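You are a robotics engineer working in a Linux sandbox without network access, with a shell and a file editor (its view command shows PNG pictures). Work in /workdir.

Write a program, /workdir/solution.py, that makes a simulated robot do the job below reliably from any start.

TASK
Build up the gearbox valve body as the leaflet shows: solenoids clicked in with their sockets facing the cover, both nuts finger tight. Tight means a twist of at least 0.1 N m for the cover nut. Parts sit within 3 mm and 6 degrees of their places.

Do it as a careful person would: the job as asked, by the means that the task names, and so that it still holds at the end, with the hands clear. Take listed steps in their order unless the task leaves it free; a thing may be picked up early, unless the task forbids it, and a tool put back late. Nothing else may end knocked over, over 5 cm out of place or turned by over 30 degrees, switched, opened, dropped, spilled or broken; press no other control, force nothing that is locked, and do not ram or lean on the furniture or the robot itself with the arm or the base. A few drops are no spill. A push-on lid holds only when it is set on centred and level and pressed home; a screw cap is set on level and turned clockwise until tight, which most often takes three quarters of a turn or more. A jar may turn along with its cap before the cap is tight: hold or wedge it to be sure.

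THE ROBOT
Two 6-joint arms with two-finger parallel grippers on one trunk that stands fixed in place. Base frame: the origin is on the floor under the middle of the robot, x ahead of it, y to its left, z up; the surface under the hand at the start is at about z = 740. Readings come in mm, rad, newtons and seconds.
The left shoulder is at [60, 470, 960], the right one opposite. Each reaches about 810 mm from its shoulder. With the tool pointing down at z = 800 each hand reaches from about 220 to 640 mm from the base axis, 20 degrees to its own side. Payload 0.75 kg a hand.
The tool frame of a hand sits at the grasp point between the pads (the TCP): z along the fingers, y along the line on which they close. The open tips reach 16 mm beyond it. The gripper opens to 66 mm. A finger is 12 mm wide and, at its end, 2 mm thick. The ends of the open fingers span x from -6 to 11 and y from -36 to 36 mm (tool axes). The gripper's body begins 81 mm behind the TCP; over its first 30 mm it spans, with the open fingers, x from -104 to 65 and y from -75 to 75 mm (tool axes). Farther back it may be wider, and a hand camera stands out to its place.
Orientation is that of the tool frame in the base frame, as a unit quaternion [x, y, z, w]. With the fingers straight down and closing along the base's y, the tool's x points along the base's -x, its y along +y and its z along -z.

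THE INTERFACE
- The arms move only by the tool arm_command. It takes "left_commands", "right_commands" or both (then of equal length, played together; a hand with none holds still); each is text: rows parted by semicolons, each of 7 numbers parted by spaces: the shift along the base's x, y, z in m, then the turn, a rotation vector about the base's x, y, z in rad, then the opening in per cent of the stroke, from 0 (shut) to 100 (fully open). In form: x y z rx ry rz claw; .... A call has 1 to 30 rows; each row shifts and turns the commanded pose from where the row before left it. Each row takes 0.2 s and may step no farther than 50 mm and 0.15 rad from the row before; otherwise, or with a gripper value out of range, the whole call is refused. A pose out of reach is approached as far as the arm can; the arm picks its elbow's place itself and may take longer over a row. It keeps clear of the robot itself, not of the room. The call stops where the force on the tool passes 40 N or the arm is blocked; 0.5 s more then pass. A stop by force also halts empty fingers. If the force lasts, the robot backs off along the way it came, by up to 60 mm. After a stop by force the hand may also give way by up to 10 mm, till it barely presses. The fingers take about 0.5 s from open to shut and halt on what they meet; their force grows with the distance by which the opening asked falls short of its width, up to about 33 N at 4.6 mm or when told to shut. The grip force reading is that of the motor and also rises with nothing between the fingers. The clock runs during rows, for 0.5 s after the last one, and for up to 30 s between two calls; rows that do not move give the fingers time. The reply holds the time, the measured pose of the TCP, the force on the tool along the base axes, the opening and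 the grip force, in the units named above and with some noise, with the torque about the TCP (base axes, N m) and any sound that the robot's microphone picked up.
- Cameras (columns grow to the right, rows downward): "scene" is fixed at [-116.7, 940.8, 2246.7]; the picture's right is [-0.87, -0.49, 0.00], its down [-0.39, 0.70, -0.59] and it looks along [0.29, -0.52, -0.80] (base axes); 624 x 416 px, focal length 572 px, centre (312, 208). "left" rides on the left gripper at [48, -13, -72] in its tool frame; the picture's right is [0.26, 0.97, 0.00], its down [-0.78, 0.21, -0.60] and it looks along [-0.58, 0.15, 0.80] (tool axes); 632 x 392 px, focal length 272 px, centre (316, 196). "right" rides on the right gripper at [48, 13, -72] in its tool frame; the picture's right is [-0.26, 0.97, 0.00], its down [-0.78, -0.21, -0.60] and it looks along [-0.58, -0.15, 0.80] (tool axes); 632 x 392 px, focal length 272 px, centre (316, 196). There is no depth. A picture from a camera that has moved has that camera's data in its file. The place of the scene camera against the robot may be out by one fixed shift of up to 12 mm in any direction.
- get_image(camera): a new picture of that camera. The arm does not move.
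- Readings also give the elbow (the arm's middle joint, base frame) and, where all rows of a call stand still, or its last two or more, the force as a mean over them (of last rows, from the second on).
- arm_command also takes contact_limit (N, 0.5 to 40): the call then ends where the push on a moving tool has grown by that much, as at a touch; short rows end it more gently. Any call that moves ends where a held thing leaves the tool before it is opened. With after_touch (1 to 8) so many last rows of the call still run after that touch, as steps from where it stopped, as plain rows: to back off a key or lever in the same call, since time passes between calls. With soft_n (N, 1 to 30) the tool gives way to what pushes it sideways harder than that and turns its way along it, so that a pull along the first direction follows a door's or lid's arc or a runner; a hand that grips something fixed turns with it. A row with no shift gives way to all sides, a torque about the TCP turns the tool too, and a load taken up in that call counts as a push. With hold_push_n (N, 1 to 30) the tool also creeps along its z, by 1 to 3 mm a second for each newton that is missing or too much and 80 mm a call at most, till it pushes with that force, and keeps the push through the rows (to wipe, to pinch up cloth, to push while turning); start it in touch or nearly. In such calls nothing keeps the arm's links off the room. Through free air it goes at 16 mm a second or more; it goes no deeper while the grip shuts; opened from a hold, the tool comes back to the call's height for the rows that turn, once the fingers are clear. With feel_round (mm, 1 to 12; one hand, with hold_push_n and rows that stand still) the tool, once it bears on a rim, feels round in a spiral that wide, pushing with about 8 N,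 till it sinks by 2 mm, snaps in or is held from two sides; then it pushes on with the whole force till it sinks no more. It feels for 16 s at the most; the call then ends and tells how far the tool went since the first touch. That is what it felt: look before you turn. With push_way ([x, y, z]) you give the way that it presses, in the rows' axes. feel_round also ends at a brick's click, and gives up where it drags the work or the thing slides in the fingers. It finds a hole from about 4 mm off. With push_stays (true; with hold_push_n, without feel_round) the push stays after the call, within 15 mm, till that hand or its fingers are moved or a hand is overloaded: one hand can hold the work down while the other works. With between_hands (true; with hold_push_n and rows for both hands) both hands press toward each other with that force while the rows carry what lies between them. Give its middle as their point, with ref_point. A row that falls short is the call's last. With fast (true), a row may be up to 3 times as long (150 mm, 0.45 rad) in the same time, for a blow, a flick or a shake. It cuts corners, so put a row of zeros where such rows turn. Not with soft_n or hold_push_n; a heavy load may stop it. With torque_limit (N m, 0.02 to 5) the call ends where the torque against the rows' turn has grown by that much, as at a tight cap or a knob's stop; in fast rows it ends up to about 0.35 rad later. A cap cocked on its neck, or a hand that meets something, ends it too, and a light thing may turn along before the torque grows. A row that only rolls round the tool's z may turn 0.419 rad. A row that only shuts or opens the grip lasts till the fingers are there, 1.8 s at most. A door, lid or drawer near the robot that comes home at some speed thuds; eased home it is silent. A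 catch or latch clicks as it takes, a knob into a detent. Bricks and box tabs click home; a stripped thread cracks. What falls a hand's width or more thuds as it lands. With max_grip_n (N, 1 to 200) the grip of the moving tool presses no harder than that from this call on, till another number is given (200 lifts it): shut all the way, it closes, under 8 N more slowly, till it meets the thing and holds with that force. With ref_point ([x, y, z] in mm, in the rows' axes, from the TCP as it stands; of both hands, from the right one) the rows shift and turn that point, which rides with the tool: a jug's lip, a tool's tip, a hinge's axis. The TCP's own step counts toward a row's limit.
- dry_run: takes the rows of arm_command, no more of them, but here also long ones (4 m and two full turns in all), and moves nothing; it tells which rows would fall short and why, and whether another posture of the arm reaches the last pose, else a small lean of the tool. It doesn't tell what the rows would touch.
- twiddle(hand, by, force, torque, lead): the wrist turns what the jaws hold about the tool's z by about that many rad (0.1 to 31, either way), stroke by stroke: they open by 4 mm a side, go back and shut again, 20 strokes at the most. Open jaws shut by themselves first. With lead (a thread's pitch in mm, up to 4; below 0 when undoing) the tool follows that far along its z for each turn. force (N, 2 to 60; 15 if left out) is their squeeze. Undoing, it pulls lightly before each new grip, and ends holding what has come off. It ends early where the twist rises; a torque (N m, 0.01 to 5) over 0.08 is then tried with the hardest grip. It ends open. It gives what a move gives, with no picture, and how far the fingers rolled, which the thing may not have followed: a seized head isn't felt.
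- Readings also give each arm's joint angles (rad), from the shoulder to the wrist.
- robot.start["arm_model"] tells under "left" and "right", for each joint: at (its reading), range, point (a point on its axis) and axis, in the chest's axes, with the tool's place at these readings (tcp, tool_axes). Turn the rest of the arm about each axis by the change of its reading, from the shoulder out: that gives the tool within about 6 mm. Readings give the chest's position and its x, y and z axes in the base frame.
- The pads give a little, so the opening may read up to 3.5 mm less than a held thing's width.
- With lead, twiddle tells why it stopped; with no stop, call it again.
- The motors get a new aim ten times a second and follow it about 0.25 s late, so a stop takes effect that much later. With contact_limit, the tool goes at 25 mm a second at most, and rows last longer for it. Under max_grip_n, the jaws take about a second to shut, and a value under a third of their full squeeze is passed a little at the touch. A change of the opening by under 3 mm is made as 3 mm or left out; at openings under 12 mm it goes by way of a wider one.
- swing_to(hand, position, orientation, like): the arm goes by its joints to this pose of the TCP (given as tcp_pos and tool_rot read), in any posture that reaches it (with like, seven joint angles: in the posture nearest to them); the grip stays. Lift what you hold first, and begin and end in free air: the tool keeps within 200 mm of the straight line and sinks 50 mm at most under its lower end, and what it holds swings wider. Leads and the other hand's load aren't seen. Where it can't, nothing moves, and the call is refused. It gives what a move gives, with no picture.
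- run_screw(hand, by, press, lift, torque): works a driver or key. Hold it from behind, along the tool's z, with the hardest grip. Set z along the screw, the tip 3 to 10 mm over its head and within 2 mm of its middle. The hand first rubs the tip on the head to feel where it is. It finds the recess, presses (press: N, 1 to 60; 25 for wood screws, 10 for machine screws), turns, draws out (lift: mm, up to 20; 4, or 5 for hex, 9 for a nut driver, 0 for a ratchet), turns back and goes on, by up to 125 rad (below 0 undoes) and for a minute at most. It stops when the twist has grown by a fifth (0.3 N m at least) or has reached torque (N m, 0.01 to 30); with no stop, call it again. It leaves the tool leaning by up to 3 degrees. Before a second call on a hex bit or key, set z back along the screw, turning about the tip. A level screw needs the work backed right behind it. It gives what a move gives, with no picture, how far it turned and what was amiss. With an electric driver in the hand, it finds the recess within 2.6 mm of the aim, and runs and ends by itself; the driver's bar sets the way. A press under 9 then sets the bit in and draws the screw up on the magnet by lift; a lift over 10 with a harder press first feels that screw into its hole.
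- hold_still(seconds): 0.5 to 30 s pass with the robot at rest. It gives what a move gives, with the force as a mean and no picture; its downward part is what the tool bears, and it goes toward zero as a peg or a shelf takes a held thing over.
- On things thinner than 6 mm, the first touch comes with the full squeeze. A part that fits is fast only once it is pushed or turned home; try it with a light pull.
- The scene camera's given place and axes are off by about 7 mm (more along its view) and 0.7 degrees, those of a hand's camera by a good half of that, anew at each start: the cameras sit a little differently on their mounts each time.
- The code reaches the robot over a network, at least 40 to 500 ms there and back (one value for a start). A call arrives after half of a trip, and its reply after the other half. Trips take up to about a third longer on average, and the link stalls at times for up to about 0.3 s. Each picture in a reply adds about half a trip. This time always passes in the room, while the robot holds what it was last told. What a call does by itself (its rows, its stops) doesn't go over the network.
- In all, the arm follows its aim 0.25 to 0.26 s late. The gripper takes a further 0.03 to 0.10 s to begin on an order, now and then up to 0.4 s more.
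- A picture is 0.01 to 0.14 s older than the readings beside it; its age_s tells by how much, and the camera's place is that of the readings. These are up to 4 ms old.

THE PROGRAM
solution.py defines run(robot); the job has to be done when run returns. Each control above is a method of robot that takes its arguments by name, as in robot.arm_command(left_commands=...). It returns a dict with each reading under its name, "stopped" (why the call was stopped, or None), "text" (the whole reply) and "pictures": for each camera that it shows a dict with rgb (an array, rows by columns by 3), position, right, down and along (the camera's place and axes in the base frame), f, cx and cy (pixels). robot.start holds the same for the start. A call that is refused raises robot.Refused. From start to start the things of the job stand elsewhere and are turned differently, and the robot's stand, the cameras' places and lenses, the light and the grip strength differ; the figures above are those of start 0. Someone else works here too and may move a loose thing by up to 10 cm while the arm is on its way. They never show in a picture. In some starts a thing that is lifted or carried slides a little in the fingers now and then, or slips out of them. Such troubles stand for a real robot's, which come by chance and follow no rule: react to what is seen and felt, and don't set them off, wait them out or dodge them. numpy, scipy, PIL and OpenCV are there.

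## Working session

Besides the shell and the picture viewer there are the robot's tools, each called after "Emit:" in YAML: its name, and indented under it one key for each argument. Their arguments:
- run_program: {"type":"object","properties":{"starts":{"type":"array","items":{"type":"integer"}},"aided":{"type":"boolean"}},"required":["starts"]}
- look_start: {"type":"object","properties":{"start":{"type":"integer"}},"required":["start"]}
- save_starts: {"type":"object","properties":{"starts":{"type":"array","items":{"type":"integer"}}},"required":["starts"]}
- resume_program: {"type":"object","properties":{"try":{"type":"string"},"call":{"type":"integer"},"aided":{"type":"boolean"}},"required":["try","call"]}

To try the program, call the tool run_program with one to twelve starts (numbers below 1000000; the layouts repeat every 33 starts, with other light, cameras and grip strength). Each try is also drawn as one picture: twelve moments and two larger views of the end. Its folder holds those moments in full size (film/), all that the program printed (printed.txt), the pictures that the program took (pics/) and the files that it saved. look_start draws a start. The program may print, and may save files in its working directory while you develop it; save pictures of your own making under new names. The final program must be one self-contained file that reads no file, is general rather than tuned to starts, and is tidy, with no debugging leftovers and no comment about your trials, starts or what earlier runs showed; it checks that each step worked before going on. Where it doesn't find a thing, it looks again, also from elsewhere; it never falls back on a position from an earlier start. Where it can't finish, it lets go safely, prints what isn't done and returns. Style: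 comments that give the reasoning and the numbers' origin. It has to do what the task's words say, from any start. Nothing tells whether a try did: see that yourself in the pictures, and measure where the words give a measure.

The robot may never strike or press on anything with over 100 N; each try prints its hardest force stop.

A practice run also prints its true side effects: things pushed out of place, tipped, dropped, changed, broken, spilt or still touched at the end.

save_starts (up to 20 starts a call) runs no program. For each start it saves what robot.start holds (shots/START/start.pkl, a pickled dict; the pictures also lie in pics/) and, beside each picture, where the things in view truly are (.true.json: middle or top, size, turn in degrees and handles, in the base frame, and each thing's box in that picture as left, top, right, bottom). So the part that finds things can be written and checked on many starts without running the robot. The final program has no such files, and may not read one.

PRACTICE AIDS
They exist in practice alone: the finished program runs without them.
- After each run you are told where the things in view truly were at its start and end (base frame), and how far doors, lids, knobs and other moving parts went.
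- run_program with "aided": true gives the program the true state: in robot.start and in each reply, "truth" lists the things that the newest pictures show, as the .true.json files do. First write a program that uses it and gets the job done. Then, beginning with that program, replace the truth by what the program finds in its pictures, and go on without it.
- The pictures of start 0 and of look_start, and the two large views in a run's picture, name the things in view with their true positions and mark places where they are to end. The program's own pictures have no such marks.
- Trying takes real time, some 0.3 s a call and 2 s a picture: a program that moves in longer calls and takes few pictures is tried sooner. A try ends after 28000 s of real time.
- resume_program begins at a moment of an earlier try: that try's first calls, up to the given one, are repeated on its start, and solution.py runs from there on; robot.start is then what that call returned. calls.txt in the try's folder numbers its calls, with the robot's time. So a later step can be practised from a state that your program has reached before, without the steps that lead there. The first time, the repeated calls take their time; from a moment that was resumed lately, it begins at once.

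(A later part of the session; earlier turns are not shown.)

```bash
cd /workdir; cat src/d_parts.py
```

```text
# ---------------------------------------------------------------- the parts
# Each part has its origin in the middle of its top and z up. Sizes are fitted to hand camera pictures.

# Hue range (degrees), least and most saturation, least and most brightness against the wood's, all with the body
# taken as neutral grey. The wood itself has a hue of 32 and a saturation of 0.42.
PAINTS = {"orange": (10, 28, 0.6, 1, 0.3, 9), "yellow": (44, 62, 0.62, 1, 0.6, 9), "green": (110, 150, 0.35, 1, 0.2, 9),
          "blue": (205, 235, 0.45, 1, 0.2, 9), "red": (-20, 13, 0.33, 1, 0.25, 9), "purple": (245, 295, 0.25, 1, 0.2, 9),
          "brass": (35, 54, 0.5, 1, 0.2, 9), "mesh": (34, 48, 0.42, 1, 0.15, 0.62), "grey": (0, 360, 0, 0.22, 0.6, 9),
          "white": (0, 360, 0, 0.22, 0.8, 9), "black": (0, 360, 0, 0.16, 0.22, 0.6), "dark": (0, 360, 0, 1, 0, 0.55)}
# Sections of a finger: z, least and most x (tool axes), thickness. Read from side views by the other hand.
FINGER = np.array([[-74, -22, 22, 24], [-48, -26, 28, 27], [-33, -21, 20, 22], [-9, -9.5, 14.6, 13], [16.3, -0.4, 9.4, 2.5]])
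TILTS = np.arange(0, 56, 5) * DEG  # of the hand; tipped farther, the camera would meet the bench


def painted(view, paint):
    if paint not in view.masks:
        hue, saturation, value = cv2.split(cv2.cvtColor(cv2.GaussianBlur(view.rgb, (0, 0), 0.6), cv2.COLOR_RGB2HSV))
        wood = (abs(hue - 32) < 5) & (abs(saturation - 0.42) < 0.08)
        value = value / (np.median(value[wood]) if wood.sum() > 3000 else np.percentile(value, 75))
        h0, h1, s0, s1, v0, v1 = PAINTS[paint]
        view.masks[paint] = (((hue - h0) % 360 <= h1 - h0) & (saturation >= s0) & (saturation <= s1)
                             & (value >= v0) & (value <= v1)).astype(np.float32)
    return view.masks[paint]


def post(x, y, radius, bottom, top, half=(0, 0)):
    """A solid: an upright cylinder, which half draws out to a block with round corners."""
    return (x, y, *half, radius, bottom, top)


def distances(points, solids):
    """How far each point lies outside the nearest of the solids (below zero inside)."""
    solids, p = np.asarray(solids, float), points[..., None, :]
    d = abs(p[..., :2] - solids[:, :2]) - solids[:, 2:4]
    aside = np.linalg.norm(np.maximum(d, 0), axis=-1) + np.minimum(d.max(-1), 0) - solids[:, 4]
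    above = np.maximum(p[..., 2] - solids[:, 6], solids[:, 5] - p[..., 2])
    return np.where((aside > 0) & (above > 0), np.hypot(aside, above), np.maximum(aside, above)).min(-1)


def finger_section(z):
    return [np.interp(z, FINGER[:, 0], FINGER[:, k]) for k in (1, 2, 3)]


def behind_fingers(view, places):
    """Which of the places the fingers hide."""
    p, eye = apply(inv(view.tool), places), apply(inv(view.tool), view.T[:3, 3])
    z = np.arange(-50.0, 16.4, 2.0)
    u = (z - eye[2]) / np.maximum(p[:, 2:] - eye[2], 1e-6)
    x, y = (eye[k] + u * (p[:, k:k + 1] - eye[k]) for k in (0, 1))
    low, high, thick = finger_section(z)
    inner = view.width / 2 + 0.1 * (16.3 - z)  # the fingers' edges are bevelled more and more away from the tips
    return ((u < 1) & (x > low - 1) & (x < high + 1) & (abs(y) > inner) & (abs(y) < view.width / 2 + thick + 0.5)).any(1)


def ring(z, radius, count=None, y=0.0):
    return circle(0, y, z, radius, count or int(12 + 1.6 * radius))


def rim(eye, z, radius, face=0):
    """What shows of a ring on a cylinder: all of it on an end that faces the eye (1 top, -1 bottom), else the near side."""
    edges = ring(z, radius)
    return edges if face * (eye[2] - z) > 0 else edges[edges[:, :2] @ eye[:2] > radius * (1.5 * radius + 0.2 * np.hypot(*eye[:2]))]


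def flanks(eye, path, radius):
    """The two silhouettes of a tube along a path of places and directions."""
    side = np.c_[radius * unit(np.cross(path[:, 3:], eye - path[:, :3])), np.zeros((len(path), 3))]
    return np.vstack([path + side, path - side])


def barrel(eye, radius, top, bottom):
    steep = abs(unit(eye)[2])
    return flanks(eye, line((0, 0, top), (0, 0, bottom), int(1 + (top - bottom) / 2.5 * np.sqrt(1 - steep ** 2))), radius)


def polygon(corners, z, count):
    return np.vstack([line((*a, z), (*b, z), count) for a, b in zip(corners, corners[1:])])


def spots(*points):
    return np.array(points, float)


class Kind:
    """What the parts of one sort share, and how they are found in pictures.

    outline(eye) lists their edges. marks are (points, paint, share): so many of the points show that paint (None:
    the part's own), or with a share below zero do not show it. period is the turn that leaves a part looking the
    same (0 if it is round). stored is the height of its top at the start and floor that of what it stands in or on.
    The fingers come down with room to spare on each side, facing one of the azimuths, and take it where it is width
    wide, as far as depth below its top. It is pushed home with push newtons, if need be by fingertips span apart.
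    """

    period, floor, azimuths, leans, shifts, pad, room, side = 0.0, TABLE, [0.0], [0.0], [0.0], 4.3, 6.0, "right"
    push, span, fallen = 15.0, 4.0, ()

    def __init__(self):
        self.upright = self
        self.name, self.solids = type(self).__name__.lower(), np.array(self.solids, float)
        self.height, self.grips = -self.solids[:, 5].min(), np.array(list(itertools.product(self.azimuths, TILTS, self.leans, self.shifts)))
        self.size = (abs(self.solids[:, :2]) + self.solids[:, 2:4] + self.solids[:, 4:5]).max()

    def turns(self):
        """The turns that make no difference to the part; a nut turns to suit the pads."""
        return np.arange(0, 2 * np.pi - 0.01, self.period if self.period >= np.pi else 15 * DEG)

    def hold(self, azimuth, tilt, lean, shift):
        """The part's pose in the tool frame.

        Its axis crosses the pads 5 mm behind the tips, so at any tilt it leaves them near their lowest corner.
        """
        T = pointing(azimuth, tilt, lean) @ at(-self.pad, 0, -15 if lean else -11.4)
        tips = apply(T, list(itertools.product((-0.4, 9.4), (-self.width / 2 - self.room, self.width / 2 + self.room), [16.3])))[:, 2]
        depth = min(self.depth + 30 * abs(lean), self.height - 2)
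        return inv(at(shift * np.cos(azimuth), shift * np.sin(azimuth), -depth - tips.min()) @ T)

    def edges(self, view, T, floor):
        """The edge points that neither the part itself, the floor round it nor the fingers hide."""
        eye = apply(inv(T), view.T[:3, 3])
        edges = np.vstack(self.outline(eye))
        rays = edges[:, None, :3] + unit(eye - edges[:, :3])[:, None] * np.arange(3, 40, 4.0)[:, None]
        places = apply(T, edges[:, :3])
        return edges[(distances(rays, self.solids).min(1) > -1.5) & (places[:, 2] > floor) & ~behind_fingers(view, places)]

    def likeness(self, view, paint, R, places, count=None):
        """How well the paints match (0 to 1) for a part that is turned by R, at each of the places."""
        score = np.ones(len(places))
        for points, own, share in self.marks[:count]:
            live = np.flatnonzero(score > 0.3)
            for some in np.array_split(live, len(live) // 30000 + 1) if len(live) else []:
                uv = view.project(places[some, None] + points[:, :3] @ R.T)
                shown = np.nan_to_num(sample(painted(view, own or paint), uv)).mean(1)
                score[some] *= np.minimum(1, shown / share if share > 0 else (shown - 1) / share)
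        return score

    def contrast(self, view, T, floor, R, places, blur):
        """How clearly the outline shows (0 to 1) at each of many poses near T, given by their turns and places."""
        edges = self.edges(view, T, floor)
        if len(edges) < 6:
            return np.zeros(len(places))
        normal = blur * edge_normals(view, T, edges)[2]
        uv = view.project(places[:, None] + edges[:, :3] @ np.swapaxes(R, -1, -2))
        step = np.nan_to_num(np.linalg.norm(sample(view.rgb, uv + normal) - sample(view.rgb, uv - normal), axis=2))
        return (step / (step + 30)).mean(1)

    def track(self, view, guess, cov, floor=-np.inf):
        """Fits the part near a guess. Random trials come first, as rings that lie close together trap a plain fit."""
        root, rng, best = np.linalg.cholesky(cov), np.random.default_rng(0), np.zeros(6)
        for scale, blur in ((1.0, 2.0), (0.35, 1.2)):
            trials = np.vstack([best, best + scale * rng.normal(size=(400, 6))])
            d = trials @ root.T
            R = Rotation.from_rotvec(d[:, 3:]).as_matrix() @ guess[:3, :3]
            score = self.contrast(view, nudge(guess, d[0]), floor, R, guess[:3, 3] + d[:, :3], blur)
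            best = trials[(score - 0.002 * (trials ** 2).sum(1)).argmax()]
        return Fit(view, view.rgb, lambda T: self.edges(view, T, floor), lambda slope, level: slope > 6, guess, cov, (3, 2, 2),
                   nudge(guess, root @ best))

    def sureness(self, view, paint, fit):
        """The quality of a fit from close by, where the fingers may hide some of the paint."""
        points, own, share = self.marks[0]
        places = apply(fit.T, points[:, :3])
        places = places[~behind_fingers(view, places) & view.shows(view.project(places))]
        shown = sample(painted(view, own or paint), view.project(places)[None]).mean() if len(places) else share
        return fit.share * min(1, shown / share + 0.4)

    def find(self, view, paint, top, floor, centre, radius):
        """Fits of the parts that stand with their tops at this height within radius of centre, the best first."""
        steps = np.arange(-radius, radius, 2.0)
        places = np.stack(np.meshgrid(steps + centre[0], steps + centre[1], [top]), -1).reshape(-1, 3)
        places = places[view.shows(view.project(places)) & (np.linalg.norm(places - view.T[:3, 3], axis=1) < 420)]
        # The first mark looks the same at any turn, so it can weed out places before turns are tried.
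        places = places[self.likeness(view, paint, np.eye(3), places, 1) > 0.5]
        turns = [rz(a) for a in (np.arange(0, self.period, min(0.25, 5 / self.size)) if self.period else [0.0])]
        scores = np.array([self.likeness(view, paint, R[:3, :3], places) for R in turns])
        fits = []
        while scores.size and scores.max() > 0.55 and len(fits) < 10:
            peak = places[scores.max(0).argmax()]
            near, options = np.linalg.norm(places - peak, axis=1) < self.size + 12, []
            for R, score in zip(turns, scores):
                live = np.flatnonzero(near & (score > 0.4))
                if len(live):
                    value = self.contrast(view, at(*peak) @ R, floor, R[:3, :3], places[live], 1.5) * np.sqrt(score[live])
                    options.append((value.max(), at(*places[live[value.argmax()]]) @ R))
            guess = max(options, key=lambda option: option[0])[1]
            fit = self.track(view, guess, spread(2, 2, 1.2, 0.005, 0.005, 3 / self.size if self.period else 0.01), floor)
            # A finger would pass for a dark mark.
            hidden = any(behind_fingers(view, apply(fit.T, points[:, :3])).any() for points, own, _ in self.marks if own == "dark")
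            fit.quality = 0 if hidden else fit.share * self.likeness(view, paint, fit.T[:3, :3], fit.T[None, :3, 3])[0]
            fits.append(fit)
            scores[:, near & (np.linalg.norm(places - guess[:3, 3], axis=1) < self.size + 12) | (places == peak).all(1)] = 0
        return sorted(fits, key=lambda fit: -fit.quality)


class Solenoid(Kind):
    """The socket points along -x."""

    period, stored, floor = 2 * np.pi, TABLE + 74, TABLE + 30
    width, depth, azimuths = 28, 18, np.arange(-20, 21, 5) * DEG  # turned farther, a pad meets the socket
    side, push, span = "left", 28.0, 8.0
    solids = [post(0, 0, 14, -44, 0), post(0, 0, 8, -66, 0), post(-14, 0, 1, -18, 0, (7.6, 6.6))]
    marks = [(ring(0, 10, 12), None, 0.95), (spots((-19, 5, 0), (-19, -5, 0), (-15, 0, 0)), None, 0.95),
             (np.vstack([ring(0, 17, 12)[[0, 1, 2, 3, 9, 10, 11], :3], spots((-19, 12, 0), (-19, -12, 0), (-26, 0, 0))]), None, -0.75)]

    def outline(self, eye):
        """The cap with its socket, the brass can under it, and the stem with two black seals."""
        top = ring(0, 12.6, 44)
        edges = [top[top[:, 0] > -9.5], polygon([(-13, 7.7), (-23, 7.7), (-23, -7.7), (-13, -7.7)], 0.5, 5), barrel(eye, 13.7, -2, -42),
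                 rim(eye, -26.7, 13.7), rim(eye, -42.4, 13.5), barrel(eye, 7.8, -46, -64), rim(eye, -65.6, 7.5)]
        edges += [rim(eye, z, 8) for z in (-50.7, -58.6, -60.5)]
        if eye[0] < -35:  # the black face of the socket shows
            edges += [line((-23.2, -5, z), (-23.2, 5, z), 5) for z in (-3, -14)] + [line((-23.2, y, -4), (-23.2, y, -13), 4) for y in (-5.9, 5.9)]
        return edges


class Screen(Kind):
    stored, floor, width, depth = TABLE + 46, TABLE + 18, 14, 14
    solids = [post(0, 0, 7, -40, 0)]
    marks = [(ring(0, 4, 8), None, 0.95), (ring(-19, 5, 16), "mesh", 0.25), (ring(-19, 14, 16), "mesh", -0.85)]

    def outline(self, eye):
        return [rim(eye, -1.1, 6.85, 1), barrel(eye, 6.95, -1, -38), rim(eye, -13.4, 6.9), rim(eye, -34.3, 6.9), rim(eye, -38.8, 6.85, -1)]


class Pipe(Kind):
    """A bow with its feet 44 mm apart along y."""

    period, stored, floor, width, depth, azimuths = np.pi, TABLE + 59, TABLE + 18, 10, 11.5, [np.pi / 2]
    push, span = 12.0, 14.0
    solids = [post(0, 0, 5, -10, 0, (0, 22)), post(0, -22, 5, -53, 0), post(0, 22, 5, -53, 0)]
    marks = [(ring(-5, 2, 6), None, 0.3),
             (spots(*itertools.product((-2, 2), range(-14, 15, 4), [-5]), *itertools.product((-2, 2), (-22, 22), (-13, -20, -27))), None, 0.7),
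             (spots(*itertools.product((-9, 9), (-10, 0, 10), [-5]), (0, 33, -5), (0, -33, -5)), None, -0.8)]

    def outline(self, eye):
        a = (np.arange(5) + 0.5) * np.pi / 10
        bend = np.stack([0 * a, 10.5 + 11.5 * np.cos(a), -16.5 + 11.5 * np.sin(a), 0 * a, -np.sin(a), np.cos(a)], 1)
        half = np.vstack([line((0, 22, -52), (0, 22, -16.5), 12), bend, line((0, 10.5, -5), (0, 0, -5), 4)])
        feet = [ring(-53, 5, 16, y) for y in (-22, 22)]
        return ([flanks(eye, np.vstack([half, half * [1, -1, 1, 1, -1, 1]]), 4.9)]
                + [foot[np.cross(foot[:, 3:], [0, 0, 1]) @ unit(eye - foot[0, :3]) > 0.2] for foot in feet])


class Piston(Kind):
    stored, width, depth, shifts = TABLE + 24, 30, 13, [0.0, -6.0, -12.0]
    span = 23.5  # on its rim
    solids = [post(0, 0, 15, -24, 0)]
    marks = [(ring(0, 13, 16), None, 0.95), (ring(0, 18, 16), None, -0.9)]

    def outline(self, eye):
        return ([rim(eye, 0, 15, 1), ring(0, 11.1), barrel(eye, 15, -1, -23), rim(eye, -17.2, 15), rim(eye, -20.3, 15)]
                + [rim(eye, -23.8, 14.9, -1)] * int(eye[2] < 20))


class Spring(Kind):
    stored, floor, width, depth = TABLE + 38, TABLE + 18, 18, 15
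    push, span = 3.0, 13.0
    solids = [post(0, 0, 9, -32, 0)]
    marks = [(ring(0, 7.5, 12), None, 0.85), (ring(0, 12, 12), None, -0.7), (ring(-10, 7.5, 12), None, 0.5)]

    def outline(self, eye):
        return [rim(eye, -0.3, 8.5, 1), ring(-0.3, 6.7), barrel(eye, 8.8, -1, -31), rim(eye, -31.5, 8.7, -1)]


class Cover(Kind):
    """It lies along y."""

    period, stored, width, depth, azimuths = np.pi, TABLE + 28, 44, 20, [np.pi / 2]
    # Far out, only a hand that leans across it and takes it near one end gets there.
    leans, shifts, room = np.arange(-24, 25, 6) * DEG, [0.0, -30.0, -60.0], 9.0
    side, span = "left", 12.0
    solids = [post(0, 0, 4, -28, 0, (18, 86))]
    marks = [(ring(0, 10, 6), None, 0.9), (spots(*itertools.product((-17, 17), range(-84, 85, 24), [0])), None, 0.95),
             (spots(*itertools.product((-27, 27), (-70, 0, 70), [0]), (0, 95, 0), (0, -95, 0)), None, -0.8),
             (spots((0, 78, 0), (0, -78, 0)), None, -0.6)]

    def outline(self, eye):
        return ([line((x, -82, 0), (x, 82, 0), 36) for x in (-22, 22)] + [line((-15, y, 0), (15, y, 0), 10) for y in (-90, 90)]
                + [ring(0, 3.9, 20, y) for y in (-78, 78)] + [ring(1.3, 15.2, 20, y) for y in (-40, 0, 40)])


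class Nut(Kind):
    """Two of its flats face along y."""

    period, stored, width, depth, shifts = np.pi / 3, TABLE + 13, 13, 9.5, [0.0, -4.0]
    pad = 0.0  # it has to sit on the wrist's axis to be screwed on
    solids = [post(0, 0, 7.5, -13, 0), post(0, 0, 8.5, -13, -11)]
    marks = [(ring(0, 5.6, 12), None, 0.7), (ring(0, 1.8, 6), "dark", 0.7), (ring(0, 13, 12), None, -0.7)]

    def outline(self, eye):
        corners = [(7.5 * np.cos(a), 7.5 * np.sin(a)) for a in np.arange(7) * np.pi / 3]
        slope = unit(eye)[2]
        if slope > 0.3:
            return [ring(0, 4.2, 24), polygon(corners, 0, 3), rim(eye, -12.8, 8.45)]
        side = [flanks(eye, line((0, 0, -0.5), (0, 0, -10), 8), 7.1), rim(eye, 0, 7.1), rim(eye, -10.5, 8), rim(eye, -13, 8.45, -int(slope < -0.3))]
        return side[3 * int(slope < -0.8):] + [ring(-13, 4.2, 24)] * int(slope < -0.3)


class Fallen(Kind):
    """A round part that stands on its head or lies along x. inner is the part's own frame in this one."""

    def __init__(self, kind, marks, attitude):
        radius, length = kind.size, kind.height
        if attitude[2, 2] < -0.5:
            self.solids, middle = [post(0, 0, radius, -length, 0)], length / 2
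        else:
            self.solids, middle, self.period = [post(0, 0, 1, -2 * radius, 0, (length / 2 - 1, radius - 1))], radius, 2 * np.pi
        self.inner = at(z=-middle) @ attitude @ at(z=length / 2)
        self.marks, self.width, self.depth = marks, kind.width / 2 + radius, middle + 8
        super().__init__()
        self.upright, self.name = kind, kind.name
        kind.fallen += (self,)

    def edges(self, view, T, floor):
        edges = self.upright.edges(view, T @ self.inner, floor)
        return np.c_[apply(self.inner, edges[:, :3]), edges[:, 3:] @ self.inner[:3, :3].T]


def back(radius, places):
    """Points along the upper side of a cylinder that lies along x."""
    return spots(*((x, radius * np.sin(a), radius * (np.cos(a) - 1)) for x in places for a in (-0.4, 0, 0.4)))


SOLENOID, SCREEN, PIPE, PISTON, SPRING, COVER, NUT = Solenoid(), Screen(), Pipe(), Piston(), Spring(), Cover(), Nut()
Fallen(PISTON, [(np.vstack([ring(0, 12, 12), ring(0, 6, 6)]), None, 0.95), PISTON.marks[1]], rx(np.pi))
Fallen(PISTON, [(ring(0, 2.5, 6), None, 0.6), (back(15, [-6.7]), "dark", 0.5), (back(15, (-2, 2, 6, 10)), None, 0.7)], ry(np.pi / 2))
Fallen(NUT, [(ring(0, 6.4, 12), None, 0.8), *NUT.marks[1:]], rx(np.pi))
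Fallen(NUT, [(ring(-2, 2.5, 6), None, 0.8), (back(7, (-5, -1, 3)), None, 0.8), (ring(-8, 14, 12), None, -0.7)], ry(97 * DEG))
Fallen(SPRING, [(ring(-2, 3, 6), None, 0.5), (back(8, range(-14, 15, 4)), None, 0.7), (ring(-9, 22, 12), None, -0.7)], ry(np.pi / 2))
Fallen(SCREEN, [(ring(-1, 2.5, 6), "brass", 0.5), (back(7, (10, 14, 18)), None, 0.7), (back(7, (-10, -5, 0, 4)), "brass", 0.5)], ry(np.pi / 2))
```

```bash
cd /workdir; cat src/e_plan.py; cat src/z_dev.py src/x7.py src/xb.py
```

```text
# ---------------------------------------------------------------- what stands where, and how to reach it

class Part:
    """A part and where it is; floor is the height of what it stands in or on."""

    def __init__(self, kind, paint, T, floor):
        self.kind, self.paint, self.T, self.floor = kind, paint, T, floor
        self.score, self.merit, self.view = 0.0, 0.0, None  # of all sightings together; of the best one; the last one
        self.stops = 0  # how often it has been set down on the way

    def matches(self, other):
        """Whether two sightings are of the same thing."""
        d = gap(self.T, other.T)
        return ((self.kind, self.paint, self.floor) == (other.kind, other.paint, other.floor)
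                and np.linalg.norm(d[:2]) < 9 and (self.kind.period < 2 * np.pi or abs(d[5]) < 0.6))


class Seat:
    """A place for a part. Its foot enters there at the height of mouth, and it shows from floor up."""

    def __init__(self, kind, paint, place, top, mouth=0.0, floor=None):
        self.kind, self.paint, self.T, self.mouth = kind, paint, at(*place, top), mouth
        self.floor = mouth if floor is None else floor

    def holds(self, part):
        return part.floor == self.floor and np.linalg.norm(gap(self.T, part.T)[:2]) < 4


# The leaflet's steps in their order, with the colours as it shows them from the robot's left to its right. The
# solenoids go in from the far end, so that a vacant hole is at hand to pass them from one arm to the other.
LEAFLET = ([Seat(SOLENOID, paint, hole, 44) for hole, paint in zip(SOLENOID_HOLES, ("blue", "yellow", "yellow", "green", "blue", "orange"))][::-1]
           + [Seat(SCREEN, "black", hole, 16) for hole in SCREEN_HOLES] + [Seat(PIPE, "brass", np.mean(PIPE_HOLES, 0), 28.6)]
           + [Seat(PISTON, "grey", bore, 8) for bore in BORES]
           + [Seat(SPRING, paint, bore, 20.5, 8) for bore, paint in zip(BORES, ("red", "white", "purple"))]
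           + [Seat(COVER, "grey", BORES[1], 28, STUD_TOP, 0)] + [Seat(NUT, "brass", stud, 41, STUD_TOP, 28) for stud in STUDS])

BODY = [post(2.7, 0, 8, TABLE, 0, (64, 127)), post(2.7, 0, 4, TABLE, -25, (78, 143)), post(2.7, 0, 4, TABLE, -38, (12, 162)),
        *(post(*stud, 4, 0, STUD_TOP) for stud in STUDS)]
STOPOVER_COST = 4.0
CLEAR = 60.0  # a height that is over all things on the bench; the solenoids' tops are at 44


def finger_points(opening):
    z = np.r_[np.arange(16.3, -18, -4.2), -25, -33, -48, -60]
    low, high, thick = finger_section(z)
    return np.vstack([np.c_[low + u * (high - low), side * (opening / 2 + v * thick), z]
                      for u, v in ((0, 0), (1, 0), (0.1, 0.8), (0.5, 1), (0.9, 0.8)) for side in (-1, 1)])


# The fingers' rail, the camera and the housing, as seen from the fingers (tool frame).
HAND_POINTS = np.array([*itertools.product((-24, 0, 24), np.linspace(-76, 76, 9), (-74, -100)), *itertools.product((44, 66), (-24, -8, 8, 24), (-70, -92)),
                        *itertools.product(np.linspace(-106, -40, 4), (-28, 0, 28), [-95])], float)


class Bench:
    """The things on the bench, as far as they are known."""

    def __init__(self):
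        self.loose, self.fitted, self.trays = [], [], []
        self.shunned, self.doubted = [], []  # hand poses that led to a mishap; sightings that did not hold

    def clearance(self, points, skip=None, body=BODY, trays=True):
        """How far the points keep from everything but skip."""
        things = [(part.T, part.kind.solids) for part in self.loose + self.fitted if part is not skip]
        flat = points.reshape(-1, 3)
        gaps = distances(flat, body + self.trays * trays)
        for T, solids in things:
            near = np.flatnonzero((flat[:, 2] < T[2, 3] + 40) & (abs(flat[:, :2] - T[:2, 3]).max(1) < 130))
            gaps[near] = np.minimum(gaps[near], distances(apply(inv(T), flat[near]), solids))
        return gaps.reshape(points.shape[:-1])

    def hides(self, view, places):
        """Which places on the body the fingers or a part hide."""
        rays = places[:, None] + (view.T[:3, 3] - places)[:, None] / view.T[2, 3] * np.arange(2, 48, 4.0)[:, None]
        return behind_fingers(view, places) | (self.clearance(rays, body=BODY[3:]).min(1) < 1.5)

    def strain(self, arm, poses, opening, skip=None):
        """A cost for having the hand at each of the poses: about 1 for each thing that is slightly awkward."""
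        q, reach = (np.array(column) for column in zip(*map(arm.joints, poses)))
        # Towards a straight elbow or wrist the arm follows less and less exactly, and the shoulder needs room to correct.
        cost = (np.maximum(np.c_[(reach - 560) / 15, (0.7 - q[:, 4]) / 0.2, (q[:, 1] - 1.14) / 0.03], 0) ** 2).sum(1) + (q[:, 5] / 2) ** 2
        cost[(reach > LONGEST_REACH - 1) | (q < JOINT_LOW).any(1) | (q > JOINT_HIGH).any(1) | (q[:, 4] + arm.errors[4] < JOINT_LOW[4])] = np.inf
        for T in self.shunned:
            cost += 6 * (abs(np.array(poses) - T)[:, :3] < [0.12, 0.12, 0.12, 12]).all((1, 2))
        live = np.flatnonzero(np.isfinite(cost))
        if len(live):
            fingers, hand = (np.array([apply(poses[i], points) for i in live]) for points in (finger_points(opening), HAND_POINTS))
            # The tips have to come close to what the part stands on, so their last 8 mm are not counted.
            fingers[..., 2] = np.maximum(fingers[..., 2], fingers[..., 2].min(1, keepdims=True) + 8)
            fingers = self.clearance(fingers, skip).min(1)
            hand = np.minimum(self.clearance(hand, skip), hand[..., 2] - TABLE).min(1)
            cost[live] += (np.maximum(5 - fingers, 0) / 1.5) ** 2 + (np.maximum(15 - hand, 0) / 4) ** 2
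            cost[live[(fingers < -2) | (hand < 2)]] = np.inf
        return cost

    def grips(self, arm, part, T, room):
        """For each way to grip the part, the least cost of having it at T, and the turn of the part that gives it."""
        kind = part.kind
        hands = [inv(kind.hold(*grip)) for grip in kind.grips]
        poses = [T @ rz(turn) @ hand for hand in hands for turn in kind.turns()]
        if kind is NUT and T[2, 3] > 0:
            poses = [arm.tipped(A, T[:3, 3]) for A in poses]
        cost = self.strain(arm, poses, kind.width + 2 * room, part).reshape(len(hands), -1)
        if kind is NUT and T is part.T:
            cost += np.tile([0, 1.5, np.inf, 1.5], 6)  # pads that meet two corners do not turn it
        return cost.min(1), kind.turns()[cost.argmin(1)]


# An arm takes a part to a seat in one grip. hold is the part's pose in the tool frame and width that between the
# pads; first and last are turns that make no difference to the part, at the start and at the seat.
Carry = collections.namedtuple("Carry", "cost arm part seat hold width first last dragged grip")


def best_carry(arm, part, start, seat, taking, leaving):
    """The best carry from the pose start to the seat, given the costs of the grips at both ends."""
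    kind = part.kind
    azimuth, tilt, lean, shift = kind.grips.T
    cost = taking[0] + leaving[0] + (tilt / (20 * DEG)) ** 2 + (lean / (13 * DEG)) ** 4 + (shift / (50 if kind is COVER else kind.size / 3)) ** 2
    dragged = kind is COVER and seat.mouth == TABLE
    if kind is SOLENOID:
        cost += (azimuth / (18 * DEG)) ** 4
    if kind is COVER and not dragged:
        # It weighs about 5 N, which is all that the shoulder can raise at 600 mm, and hangs level only in a square grip.
        cost += (max(0, np.linalg.norm(start[:2, 3] - apply(arm.base(), arm.shoulder)[:2]) - 570) / 8) ** 2
        cost[(lean != 0) | (shift != 0)] = np.inf
    if seat.mouth > TABLE:
        cost[(shift != 0) | (tilt > 0) & (kind is NUT)] = np.inf
    best = cost.argmin()
    first, last = rz(taking[1][best]), rz((taking if dragged else leaving)[1][best])
    return Carry(cost[best], arm, part, seat, kind.hold(*kind.grips[best]), kind.width, first, last, dragged, kind.grips[best] / [DEG, DEG, DEG, 1])


def stopovers(bench, arms, part):
    """Free places where a part can be stood to change arms or grip.

    These are vacant holes for a solenoid, places that the cover can be dragged to, and else a row in front of the body.
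    """
    kind = part.kind
    if kind is SOLENOID:
        seats = [Seat(kind, part.paint, seat.T[:2, 3], 44) for seat in LEAFLET if seat.kind is kind and seat.paint != part.paint]
        return [seat for seat in seats if bench.clearance(apply(seat.T, [(0, 0, -5)]), part)[0] > 20]
    foot = np.vstack([circle(x, y + side * half, 3 - kind.height, across + radius, 12)[:, :3]
                      for x, y, across, half, radius, _, _ in kind.solids for side in np.linspace(-0.8, 0.8, 7)])
    if kind is not COVER:
        seats = [Seat(kind, part.paint, (-165, y), TABLE + kind.height, TABLE) for y in range(-120, 121, 40)]
        return [seat for seat in seats if bench.clearance(apply(seat.T, foot), part).min() > 20]
    seats = []
    for azimuth in arms[0].outward(part.T[:3, 3]) + np.arange(-50, 31, 20) * DEG:
        for way in range(25, 201, 25):
            seat = Seat(kind, part.paint, part.T[:2, 3] - way * rz(azimuth)[:2, 0], TABLE + kind.height, TABLE)
            seat.T = seat.T @ rz(heading(part.T))
            if bench.clearance(apply(seat.T, foot), part).min() < 10:
                break
            seats.append(seat)
    return seats


def plan(bench, arms, parts, seat):
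    """The next carry of one of the parts: straight to the seat, or to a stopover where that is much easier.

    Its cost is that of the whole way.
    """
    @functools.lru_cache(None)
    def grips(arm, part, place):
        return bench.grips(arm, part, place.T, part.kind.room if place is part or part.kind is COVER else 3)

    def best(part, start, goal):
        return cheapest(best_carry(arm, part, start.T, goal, grips(arm, part, start), grips(arm, part, goal)) for arm in arms)

    options = [best(part, part, seat) for part in parts]
    if cheapest(options).cost > STOPOVER_COST:
        part = min(parts, key=lambda part: min(grips(arm, part, part)[0].min() for arm in arms))
        for stop in stopovers(bench, arms, part):
            first = best(part, part, stop)
            way = np.linalg.norm(gap(part.T, stop.T)[:2]) * first.dragged
            options.append(first._replace(cost=first.cost + best(part, stop, seat).cost + way / 50 + STOPOVER_COST * 4 ** part.stops))
    return cheapest(options)


def cheapest(carries):
    return min(carries, key=lambda carry: carry.cost, default=None)


def turnovers(bench, arms, part):
    """Carries that stand a fallen part up at a stopover, or lay it there so that it can be stood up next.

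    The hand tips one way to take it and the other way to put it down, and the part topples the rest of the way.
    """
    shape, kind = part.kind, part.kind.upright
    foot, middle = -(part.T @ shape.inner)[:3, 2], apply(part.T, (0, 0, -shape.height / 2))
    tipping = np.arctan2(2 * kind.size, kind.height)  # tilted farther than this, it falls on its side
    around, tilts = np.arange(12) * 30 * DEG, np.r_[-TILTS[8:0:-1], TILTS]  # beyond -40 degrees the housing meets the bench

    def hands(arm, point, azimuths, width):
        poses = [at(*point) @ pointing(azimuth, tilt) @ at(-shape.pad, 0, -11.4) for azimuth in azimuths for tilt in tilts]
        poses = np.array([at(z=max(0, TABLE + 2 - apply(T, [(-0.4, 0, 16.3), (9.4, 0, 16.3)])[:, 2].min())) @ T for T in poses])
        return poses, bench.strain(arm, poses, width + 2 * kind.room, part) + np.tile((tilts / (45 * DEG)) ** 4, len(azimuths))

    def toppling(angle, limit):
        return np.where(angle < 0.75 * limit, (angle / (0.45 * limit)) ** 4, np.inf)

    ways = [(around[::6], shape.width), (around[3::6], kind.height)] if shape.period else [(around, shape.width)]
    for arm, (azimuths, width) in itertools.product(arms, ways):
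        takes, taking = hands(arm, middle, heading(part.T) + azimuths, width)
        for seat in stopovers(bench, arms, part) if np.isfinite(taking).any() else ():
            puts, leaving = hands(arm, (*seat.T[:2, 3], TABLE + min(kind.size, kind.height / 2)), around, width)
            feet = np.einsum("pij,tj->tpi", puts[:, :3, :3], foot @ takes[:, :3, :3])
            slant = np.arccos(np.clip(-feet[..., 2], -1, 1))
            # A part that is laid down is best taken next with the fingers tipped 30 degrees towards its foot.
            later = leaving.reshape(12, -1)[np.rint(np.arctan2(-feet[..., 1], -feet[..., 0]) / around[1]).astype(int), 2]
            lying = toppling(abs(slant - np.pi / 2), np.pi / 2 - tipping) + 3 * STOPOVER_COST + np.minimum(later, 20)
            cost = taking[:, None] + leaving + np.minimum(toppling(slant, tipping), lying)
            take, put = np.unravel_index(cost.argmin(), cost.shape)
            hold, tilted = inv(takes[take]) @ part.T, slant[take, put]
            height = kind.height / 2 * abs(np.cos(tilted)) + kind.size * np.sin(tilted)
            seat.T = at(*seat.T[:2, 3], TABLE + height) @ pose((puts[put] @ hold)[:3, :3], 0) @ at(z=shape.height / 2)
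            yield Carry(cost[take, put], arm, part, seat, hold, width, np.eye(4), np.eye(4), False,
                        np.array([tilts[take % len(tilts)], around[put // len(tilts)], tilts[put % len(tilts)], tilted]) / DEG)


# ---- development harness
import pickle as _pickle, traceback as _tb, time as _time
np.set_printoptions(suppress=True, linewidth=220, precision=2)
LOG = []
_TXT = []
def note(*a):
    _TXT.append(' '.join(str(np.round(x, 2)) if isinstance(x, (float, np.ndarray, np.floating)) else str(x) for x in a))
def force(a): return np.array(a.reply[a.name + '_wrist_force'])
class _Rec:
    def __init__(s, robot): s._r = robot; s.start = robot.start; s.Refused = robot.Refused; s.n = 0; s.t = 0
    def __getattr__(s, k):
        f = getattr(s._r, k)
        def call(**kw):
            r = f(**kw); s.n += 1; s.t = r.get('t', s.t)
            x = [l for l in r['text'].split('\n') if not l.startswith(('t:', 'left_', 'right_', 'chest', 'left joints', 'right joints', 'taken', 'stops so far', 'truth'))]
            if x or r.get('stopped'): note('  #%d t=%.1f' % (s.n, s.t), k, r.get('stopped'), x)
            LOG.append(('call', s.n, k, kw, {a: b for a, b in r.items() if a not in ('pictures',)}))
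            return r
        return call
_look = Arm.look
def _look2(self):
    v = _look(self); v.id = self.robot.n
    LOG.append(('view', v.id, self.name, cv2.imencode('.png', np.clip(v.rgb + .5, 0, 255).astype(np.uint8))[1], v.T.copy(), v.f, self.tool(), self.width, self.q.copy(), self.errors.copy()))
    return v
Arm.look = _look2
_run = run
def run(robot):
    t0 = _time.process_time()
    try: _run(_Rec(robot))
    except BaseException: note(_tb.format_exc()); print(_tb.format_exc()[-90:])
    finally:
        note('cpu', _time.process_time() - t0)
        _pickle.dump(LOG, open('log.pkl', 'wb')); open('notes.txt', 'w').write('\n'.join(_TXT) + '\n')
def run(robot):
    job = Job(robot)
    job.prepare()
    LOG.append(('bench', [(p.kind.name, p.paint, p.T, p.floor) for p in job.bench.loose], job.bench.trays, [a.errors.copy() for a in job.arms]))
    for seat in LEAFLET:
        job.fit(seat)
    for arm in job.arms: job.park(arm)
def tumble(job, part, rng):
    bench = job.bench; arm = job.arms[1]; kind = part.kind
    cost, turns = bench.grips(arm, part, part.T, kind.room)
    carry = best_carry(arm, part, part.T, Seat(kind, part.paint, (0, 0), 0, TABLE), (cost, turns), (0 * turns, turns))
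    if not carry.cost < 15: return
    try:
        job.pick(carry)
        for _ in range(3000):
            p = part.T[:3, 3] + rng.uniform(-70, 70, 3) if rng.random() < 0.5 and part.floor == TABLE else np.array([rng.uniform(-190, -130), rng.uniform(-130, 60), 0])
            T = at(p[0], p[1], TABLE + rng.uniform(35, 70)) @ pointing(rng.uniform(-np.pi, np.pi), carry.grip[1] * DEG + rng.choice([70, 80, -70, -85]) * DEG)
            if bench.clearance(np.array([[p[0], p[1], TABLE + 5]]), part)[0] < 35: continue
            if bench.strain(arm, [T], kind.width + 8, part)[0] < 3: break
        else: T = at(p[0], p[1], TABLE + 60) @ pointing(0, 0); note('no drop')
        job.travel(arm, T)
        arm.part = None; arm.grip(kind.width + 20); note('dropped', kind.name, p)
        part.T = at(p[0], p[1], TABLE); arm.move(at(z=30) @ arm.tool())
    except Trouble as t: note('ASTRAY', t)
    job.seek(arm, part)

def run(robot):
    job = Job(robot); bench = job.bench
    job.prepare()
    rng = np.random.default_rng(int(abs(robot.start['left_tcp_pos'][0]) * 10))
    for seat in SEATS:
        parts = [p for p in bench.loose if (p.kind, p.paint) == (seat.kind, seat.paint)]
        if seat.kind in DROP:
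            others = parts[1:]
            tumble(job, parts[0], rng)
            hide = [p for p in others if p in bench.loose]
            for p in hide: p.paint = 'hidden'
            job.fit(seat)
            for p in hide: p.paint = seat.paint
        else: job.fit(seat)
    for arm in job.arms: job.park(arm)
SEATS = LEAFLET[9:12]; DROP = (PISTON,)
```

```bash
cd /workdir; sed -n 1,290p src/f_job.py
```

```text
# ---------------------------------------------------------------- the job

ROLL = 150 * DEG  # the wrist rolls this far to either side, clockwise from above towards the plus


def slack(T, hand, point, shift, turn):
    """The covariance of a part at T that may shift and turn by so much along the hand's axes, about a point."""
    A = np.kron(np.eye(2), hand[:3, :3])
    A[:3, 3:] = np.cross(hand[:3, :3].T, T[:3, 3] - apply(hand, point)).T
    return A @ spread(*shift, *turn) @ A.T


class Job:
    def __init__(self, robot):
        self.robot, self.bench = robot, Bench()
        self.arms = [Arm(robot, "left"), Arm(robot, "right")]
        self.arms[0].partner, self.arms[1].partner = self.arms[::-1]

    # -- getting about

    def park(self, arm):
        if not arm.parked:
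            self.travel(arm, arm.rest)
            arm.parked = True

    def travel(self, arm, T):
        """Straight up until the hand and its load are over everything, across, and straight down to T."""
        if not arm.partner.parked and T is not arm.rest:
            self.park(arm.partner)
        arm.parked, arm.trim = False, np.clip(arm.trim, -0.005, 0.005)
        points = np.vstack([HAND_POINTS, finger_points(arm.width)])
        if arm.part:
            corners = [(x, y * (half + radius), bottom) for x in (-15, 15) for y in (-1, 1) for _, _, _, half, radius, bottom, _ in arm.part.kind.solids]
            points = np.vstack([points, apply(arm.hold, corners)])

        def lacking(A):
            return max(0.0, CLEAR - apply(A, points)[:, 2].min())

        for pace in (10 if arm.part and arm.part.kind is COVER else 22, 5):
            arm.sync()
            start = arm.tool()
            ends = [at(z=lacking(A)) @ A for A in (start, T)]
            sag = at(z=max(lacking(arm.tool(q)) for q in arm.arc(*ends, 30)))
            up, over = (sag @ A for A in ends)
            went = arm.follow(arm.line(start, up, pace) + arm.arc(up, over, pace + 10) + arm.line(over, T, 18))
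            if "blocked" not in (arm.reply["stopped"] or ""):  # a loaded shoulder that falls behind counts as blocked
                break
        self.guard(arm, went)

    def guard(self, arm, went):
        """Checks a move that should have met nothing."""
        if not went:
            arm.move(at(z=30) @ arm.tool(), 8)
        if arm.part and arm.width < arm.part.kind.width / 2:
            arm.part = None
            raise Trouble("it slipped out of the fingers")
        if not went:
            raise Trouble("the hand was stopped on its way")

    # -- looking round

    def calibrate(self, arm):
        """Looks at the body with each wrist joint at several angles, which tells how far the readings are off."""
        s = -arm.side
        arm.swing(arm.facing((0, 30 * s, 0), pointing(arm.outward((0, 0))), 300, 130))
        arm.parked, views = False, []
        for y, roll, tilt, lean, distance in ((30, 0, 0, 0, 300), (40, 60, 0, 0, 210), (50, 0, 0, 22, 200), (60, 0, -20, 0, 220),
                                              (40, -60, 0, 0, 210), (50, 0, 0, -22, 200), (0, 0, 25, 0, 190), (70, 20, 0, 0, 160)):
            if views:
                azimuth = arm.outward((0, y * s))
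                attitude = pointing(azimuth, tilt * DEG, lean * DEG) @ rz(roll * DEG * s)
                poses = [arm.facing((-back * np.cos(azimuth), y * s - back * np.sin(azimuth), 0), attitude, distance) for back in range(0, 200, 20)]
                arm.follow(arm.arc(arm.tool(), next(filter(arm.reaches, poses), poses[-1]), 40))
            views.append(arm.look())
            fit = fit_body(views[-1], np.eye(4), spread(20, 20, 20, 0.1, 0.1, 0.1), (16, 12, 8, 5, 3, 2))
            if fit.share < 0.6 or not arm.sights:
                fit = search_body(views[-1])
            if fit.hits > 100:
                arm.learn(views[-1], fit)
            if len(views) == 5 and arm.sights:
                arm.learn_fingers(views)
        note(arm.name, len(arm.sights), arm.errors * ([1e3] * 6 + [1] * 3 + [1e3] * 3 + [1] * 3 + [1e3]))
        if len(arm.sights) < 4:
            raise Trouble("the valve body was not seen")
        arm.learn_tint(views)

    def view(self, arm, point, tilt):
        """A picture with the point in the part of it that the open fingers leave free, or None if out of reach."""
        arm.opening = STROKE
        for more in range(0, 41, 5):
            T = arm.facing(point, pointing(0, tilt + more * DEG) @ rz(-15 * DEG * arm.side), 290, 75)
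            if arm.reaches(T):
                with contextlib.suppress(Trouble):
                    self.travel(arm, T)
                return arm.look()
        return None

    @staticmethod
    def sweep(arm):
        """Rows of places that cover an arm's side of the bench, each with the hand's tilt for looking at them."""
        middle = 300 if arm.name == "left" else -235
        return [(arm, [apply(arm.base(), (x, middle + y, 755)) for x in range(285, 740, 90)], tilt * DEG)
                for y, tilt in ((0, 18), (110, 10), (-110, 10), (0, 30), (220, 18), (-220, 18))]

    def search(self, stock, rows, strays):
        """Looks along the rows until the stock (counts by kind and paint) is found, and returns the new parts.

        Strays need not be in their holders; they may stand or lie anywhere on the bench.
        """
        bench, known, seen = self.bench, list(self.bench.loose), []
        for arm, places, tilt in rows:
            for view in filter(None, (self.view(arm, place, tilt) for place in places)):
                for kind, paint in stock:
                    rests = [(kind, kind.stored, kind.floor)] + [(shape, TABLE + shape.height, TABLE) for shape in (kind, *kind.fallen) if strays]
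                    for shape, top, floor in dict.fromkeys(rests):
                        for fit in shape.find(view, paint, top, floor, view.T[:2, 3] + [130, 0], 300):
                            self.record(seen, Part(shape, paint, fit.T, floor), fit.quality, view)
            bench.loose, missing = list(known), stock.copy()
            for part in sorted(seen, key=lambda part: -part.score):
                key = part.kind.upright, part.paint
                if part.score > 0.3 + 0.25 * strays and missing[key] and bench.clearance(apply(part.T, [(0, 0, -10)]), trays=False)[0] > 3:
                    missing[key] -= 1
                    bench.loose.append(part)
            note('search', arm.name, [(p.kind.name[:3], p.paint[:3], (p.kind.upright, *p.kind.upright.fallen).index(p.kind), round(float(p.score), 2), *(map(round, (*p.T[:2, 3], heading(p.T) / DEG)) if strays else ()), p in bench.loose) for p in seen if p.score > .2], sum(missing.values()))
            if not +missing:
                break
        found = bench.loose[len(known):]
        bench.trays += [post(*part.T[:2, 3], 34, TABLE, part.floor) for part in found if part.floor > TABLE]
        return found

    def record(self, seen, new, quality, view):
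        """Adds a sighting. Lookalikes, as on the leaflet, are at another height and so shift from view to view."""
        if quality < 0.42:
            return
        part = next(filter(new.matches, seen), new)
        if part is new:
            seen.append(new)
        if part.view is not view:
            part.score += (quality - 0.3) / 3 ** sum(map(new.matches, self.bench.doubted))
        merit = quality ** 3 / np.linalg.norm(view.T[:3, 3] - new.T[:3, 3])
        if merit > part.merit:
            part.merit, part.T = merit, new.T
        part.view = view

    def seek(self, arm, part):
        """Looks for a part anew: round its last place first, then all over the bench."""
        self.bench.loose.remove(part)
        x, y = part.T[:2, 3]
        near = [(arm, [(x + dx, y + dy, TABLE + 15) for dx in (-120, -50, 20, 90)], tilt * DEG) for dy, tilt in ((0, 10), (90, 20), (-90, 20))]
        self.search(collections.Counter([(part.kind.upright, part.paint)]), near + self.sweep(arm) + self.sweep(arm.partner), True)

    def check_body(self, arm, view):
        """Refines the calibration for the arm's present posture, if enough of the body shows."""
        fit = fit_body(view, np.eye(4), spread(1.5, 1.5, 1.5, 0.006, 0.006, 0.006), (5, 3, 2), lambda places: self.bench.hides(view, places))
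        note('    body', fit.hits, fit.share, gap(np.eye(4), fit.T) * [1, 1, 1, 57, 57, 57])
        if fit.hits > 50 and fit.share > 0.6:
            arm.learn(view, fit)

    # -- handling

    def pick(self, carry):
        arm, part, kind = carry.arm, carry.part, carry.part.kind
        hand = carry.first @ inv(carry.hold)
        arm.opening = carry.width + 2 * kind.room
        self.travel(arm, at(z=kind.depth + 22) @ part.T @ hand)
        view = arm.look()
        for doubt in (3, 6, 10):
            fit = kind.track(view, part.T, spread(doubt, doubt, 1.5, 0.004, 0.004, 0.2 if kind is NUT or kind is not kind.upright else 0.05), part.floor)
            sure = kind.sureness(view, part.paint, fit) * (fit.hits >= 20)
            note('  pick', view.id, fit.hits, fit.share, sure, gap(part.T, fit.T) * [1, 1, 1, 57, 57, 57])
            if sure > 0.5:
                break
        else:
            self.bench.doubted.append(copy.copy(part))
            raise Trouble("it is no longer where it was")
        part.T = at(*fit.T[:3, 3]) @ rz(heading(fit.T if kind.period else part.T))
        T, tips = part.T @ hand, (kind.pad, 0, 12)
        self.guard(arm, arm.move(at(z=kind.depth + 4) @ T, 10))
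        arm.settle(at(z=kind.depth + 4) @ T, tips, 1.5, 3.0)
        self.guard(arm, arm.move(T, 6))
        for _ in range(3):
            arm.settle(T, tips, 1.0, 1.0)
            note('    at', gap(T, arm.tool()) * [1, 1, 1, 57, 57, 57])
            width = arm.grip(0, 15 if carry.dragged else 200)  # a hard grip would tip the cover to the leaning pads
            note('    width', width, gap(T, arm.tool()) * [1, 1, 1, 57, 57, 57])
            # The pads give by up to 3.5 mm; a leaning grip is wider. The hand may creep up as they close.
            if 0.95 * carry.width - 4 < width < carry.width * 1.12 and gap(T, arm.tool())[2] < 2:
                break
            arm.grip(carry.width + 2 * kind.room)
        else:
            arm.move(at(z=40) @ arm.tool(), 10)
            raise Trouble(f"the fingers closed at {width:.0f} mm")
        # The pads centre the part and square it up, except for a solenoid's turn about its own axis.
        off, axis = gap(carry.hold, inv(arm.tool()) @ part.T @ carry.first), carry.hold[:3, 2]
        turn = [0, off[4], 0] + axis * (axis @ off[3:]) * (kind is SOLENOID)
        arm.part, arm.hold = part, nudge(carry.hold, np.r_[off[0], 0, off[2], turn])
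        if carry.dragged:
            return
        lift = part.floor + kind.height - part.T[2, 3] + 5
        if part.floor > TABLE and not arm.slide(arm.tool(), 0, lift, part.T[:3, 3], 25):
            self.guard(arm, True)
            self.let_go(arm, part.T, part.floor)
            raise Trouble("it sticks")
        self.guard(arm, arm.move(at(z=10) @ arm.tool(), 6))

    def check_hold(self, arm, view):
        """Looks whether the part has slid in the fingers."""
        kind, T, pads = arm.part.kind, view.tool @ arm.hold, (arm.part.kind.pad, 0, 11)
        rolls = 0.03 * (kind is PIPE)  # its bar can roll between the pads
        still = kind.track(view, T, slack(T, view.tool, pads, (0.6, 0.4, 0.6), (0.004 + rolls / 2, 0.012, 0.015)))
        slid = kind.track(view, T, slack(T, view.tool, pads, (3, 0.4, 4), (0.004 + 3 * rolls, 0.08, 0.03)))
        note('    hold', view.id, still.hits, still.share, gap(arm.hold, inv(view.tool) @ still.T) * [1, 1, 1, 57, 57, 57], slid.hits, slid.share, gap(arm.hold, inv(view.tool) @ slid.T) * [1, 1, 1, 57, 57, 57])
        LOG.append(('hold', view.id, kind.name, T, still.T, slid.T))
        if slid.share > max(0.6, still.share + 0.12):
            arm.hold = inv(view.tool) @ slid.T
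        elif still.share > 0.55:
            arm.hold = inv(view.tool) @ still.T

    def let_go(self, arm, T, floor):
        part, arm.part = arm.part, None
        part.T, part.floor = T, floor
        arm.relax()
        arm.grip(min(STROKE, arm.width + 8))
        self.guard(arm, arm.move(at(z=part.kind.depth + 20) @ arm.tool(), 8))

    def set_down(self, carry):
        """Stands the part on the bench."""
        arm, seat = carry.arm, carry.seat
        self.travel(arm, at(z=10) @ seat.T @ carry.last @ inv(arm.hold))
        self.check_hold(arm, arm.look())
        T = seat.T @ carry.last @ inv(arm.hold)
        arm.settle(at(z=8) @ T, tolerance=2.0, height=3.0)
        arm.follow(arm.line(at(z=8) @ T, at(z=-3) @ T, 3))
        note('    set down', gap(T, arm.tool()) * [1, 1, 1, 57, 57, 57])
        self.let_go(arm, seat.T @ carry.last, seat.floor)

    def drag(self, carry):
        arm, end = carry.arm, carry.seat.T @ carry.last @ inv(carry.arm.hold)
        went = arm.follow(arm.line(arm.tool(), end, 8))
        note('    dragged', gap(end, arm.tool()) * [1, 1, 1, 57, 57, 57], arm.width, force(arm))
        self.guard(arm, went)
        T = arm.tool() @ arm.hold @ inv(carry.last)
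        arm.part, carry.part.T = None, at(*T[:2, 3], carry.seat.T[2, 3]) @ rz(heading(T))
        arm.grip(COVER.width + 2 * COVER.room)
        self.guard(arm, arm.move(at(z=45) @ arm.tool(), 8))

    def tries(self, carry):
        """Holds the part's foot over the mouth of its seat, again and again, and yields the hand's pose for touching it.

        If the foot does not go in where it is seen to belong, it is tried on rings round that place.
        """
        arm, seat, kind = carry.arm, carry.seat, carry.part.kind
        mouth = np.r_[seat.T[:2, 3], seat.mouth]

        def touching(radius=0.0, angle=0.0):
            T = at(radius * np.cos(angle), radius * np.sin(angle), seat.mouth + kind.height - seat.T[2, 3]) @ seat.T @ carry.last @ inv(arm.hold)
            return arm.tipped(T, mouth) if kind is NUT else T

        self.travel(arm, at(z=7) @ touching())
        for radius, count in ((0, 2), (1.2, 3), (0, 1), (2.2, 6), (3.5, 6)):
            for angle in np.arange(count) * 2 * np.pi / count + radius:
                view = arm.look()
                self.check_body(arm, view)
                self.check_hold(arm, view)
                over, foot = at(z=4) @ touching(radius, angle), apply(arm.hold, (0, 0, -kind.height))
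                if arm.joints(over)[1] > LONGEST_REACH + 6:
                    raise Trouble("it has shifted too far in the fingers")
                self.guard(arm, arm.move(over, 6))
                arm.settle(over, foot, 0.7, 2.0)
                note('    over', radius, np.r_[apply(arm.tool(), foot) - apply(over, foot), 57 * gap(over, arm.tool())[3:]], arm.joints(over)[1])
                yield at(z=-4) @ over
                self.guard(arm, arm.move(at(z=7) @ touching(), 5))
        raise Trouble("it does not go in")

    def insert(self, carry, home):
        """Slides the part in and, if it is to stay, pushes it home."""
        arm, seat, kind = carry.arm, carry.seat, carry.part.kind
        for touch in self.tries(carry):
            arm.follow(arm.line(at(z=4) @ touch, at(z=-8) @ touch, 4))
            note('    inside', gap(touch, arm.tool()) * [1, 1, 1, 57, 57, 57], force(arm))
            if -5 < gap(touch, arm.tool())[2] < -1.5:  # the arm may just be lagging
                arm.press(at(z=-7) @ touch, seat.T[:3, 3], 5)
            # A part that stands on the rim may also have given way in the fingers.
            self.check_hold(arm, arm.look())
            foot = apply(arm.tool() @ arm.hold, (0, 0, -kind.height))
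            note('    foot', foot - np.r_[seat.T[:2, 3], seat.mouth], gap(touch, arm.tool())[2])
            if foot[2] < seat.mouth - 4:
                break
```

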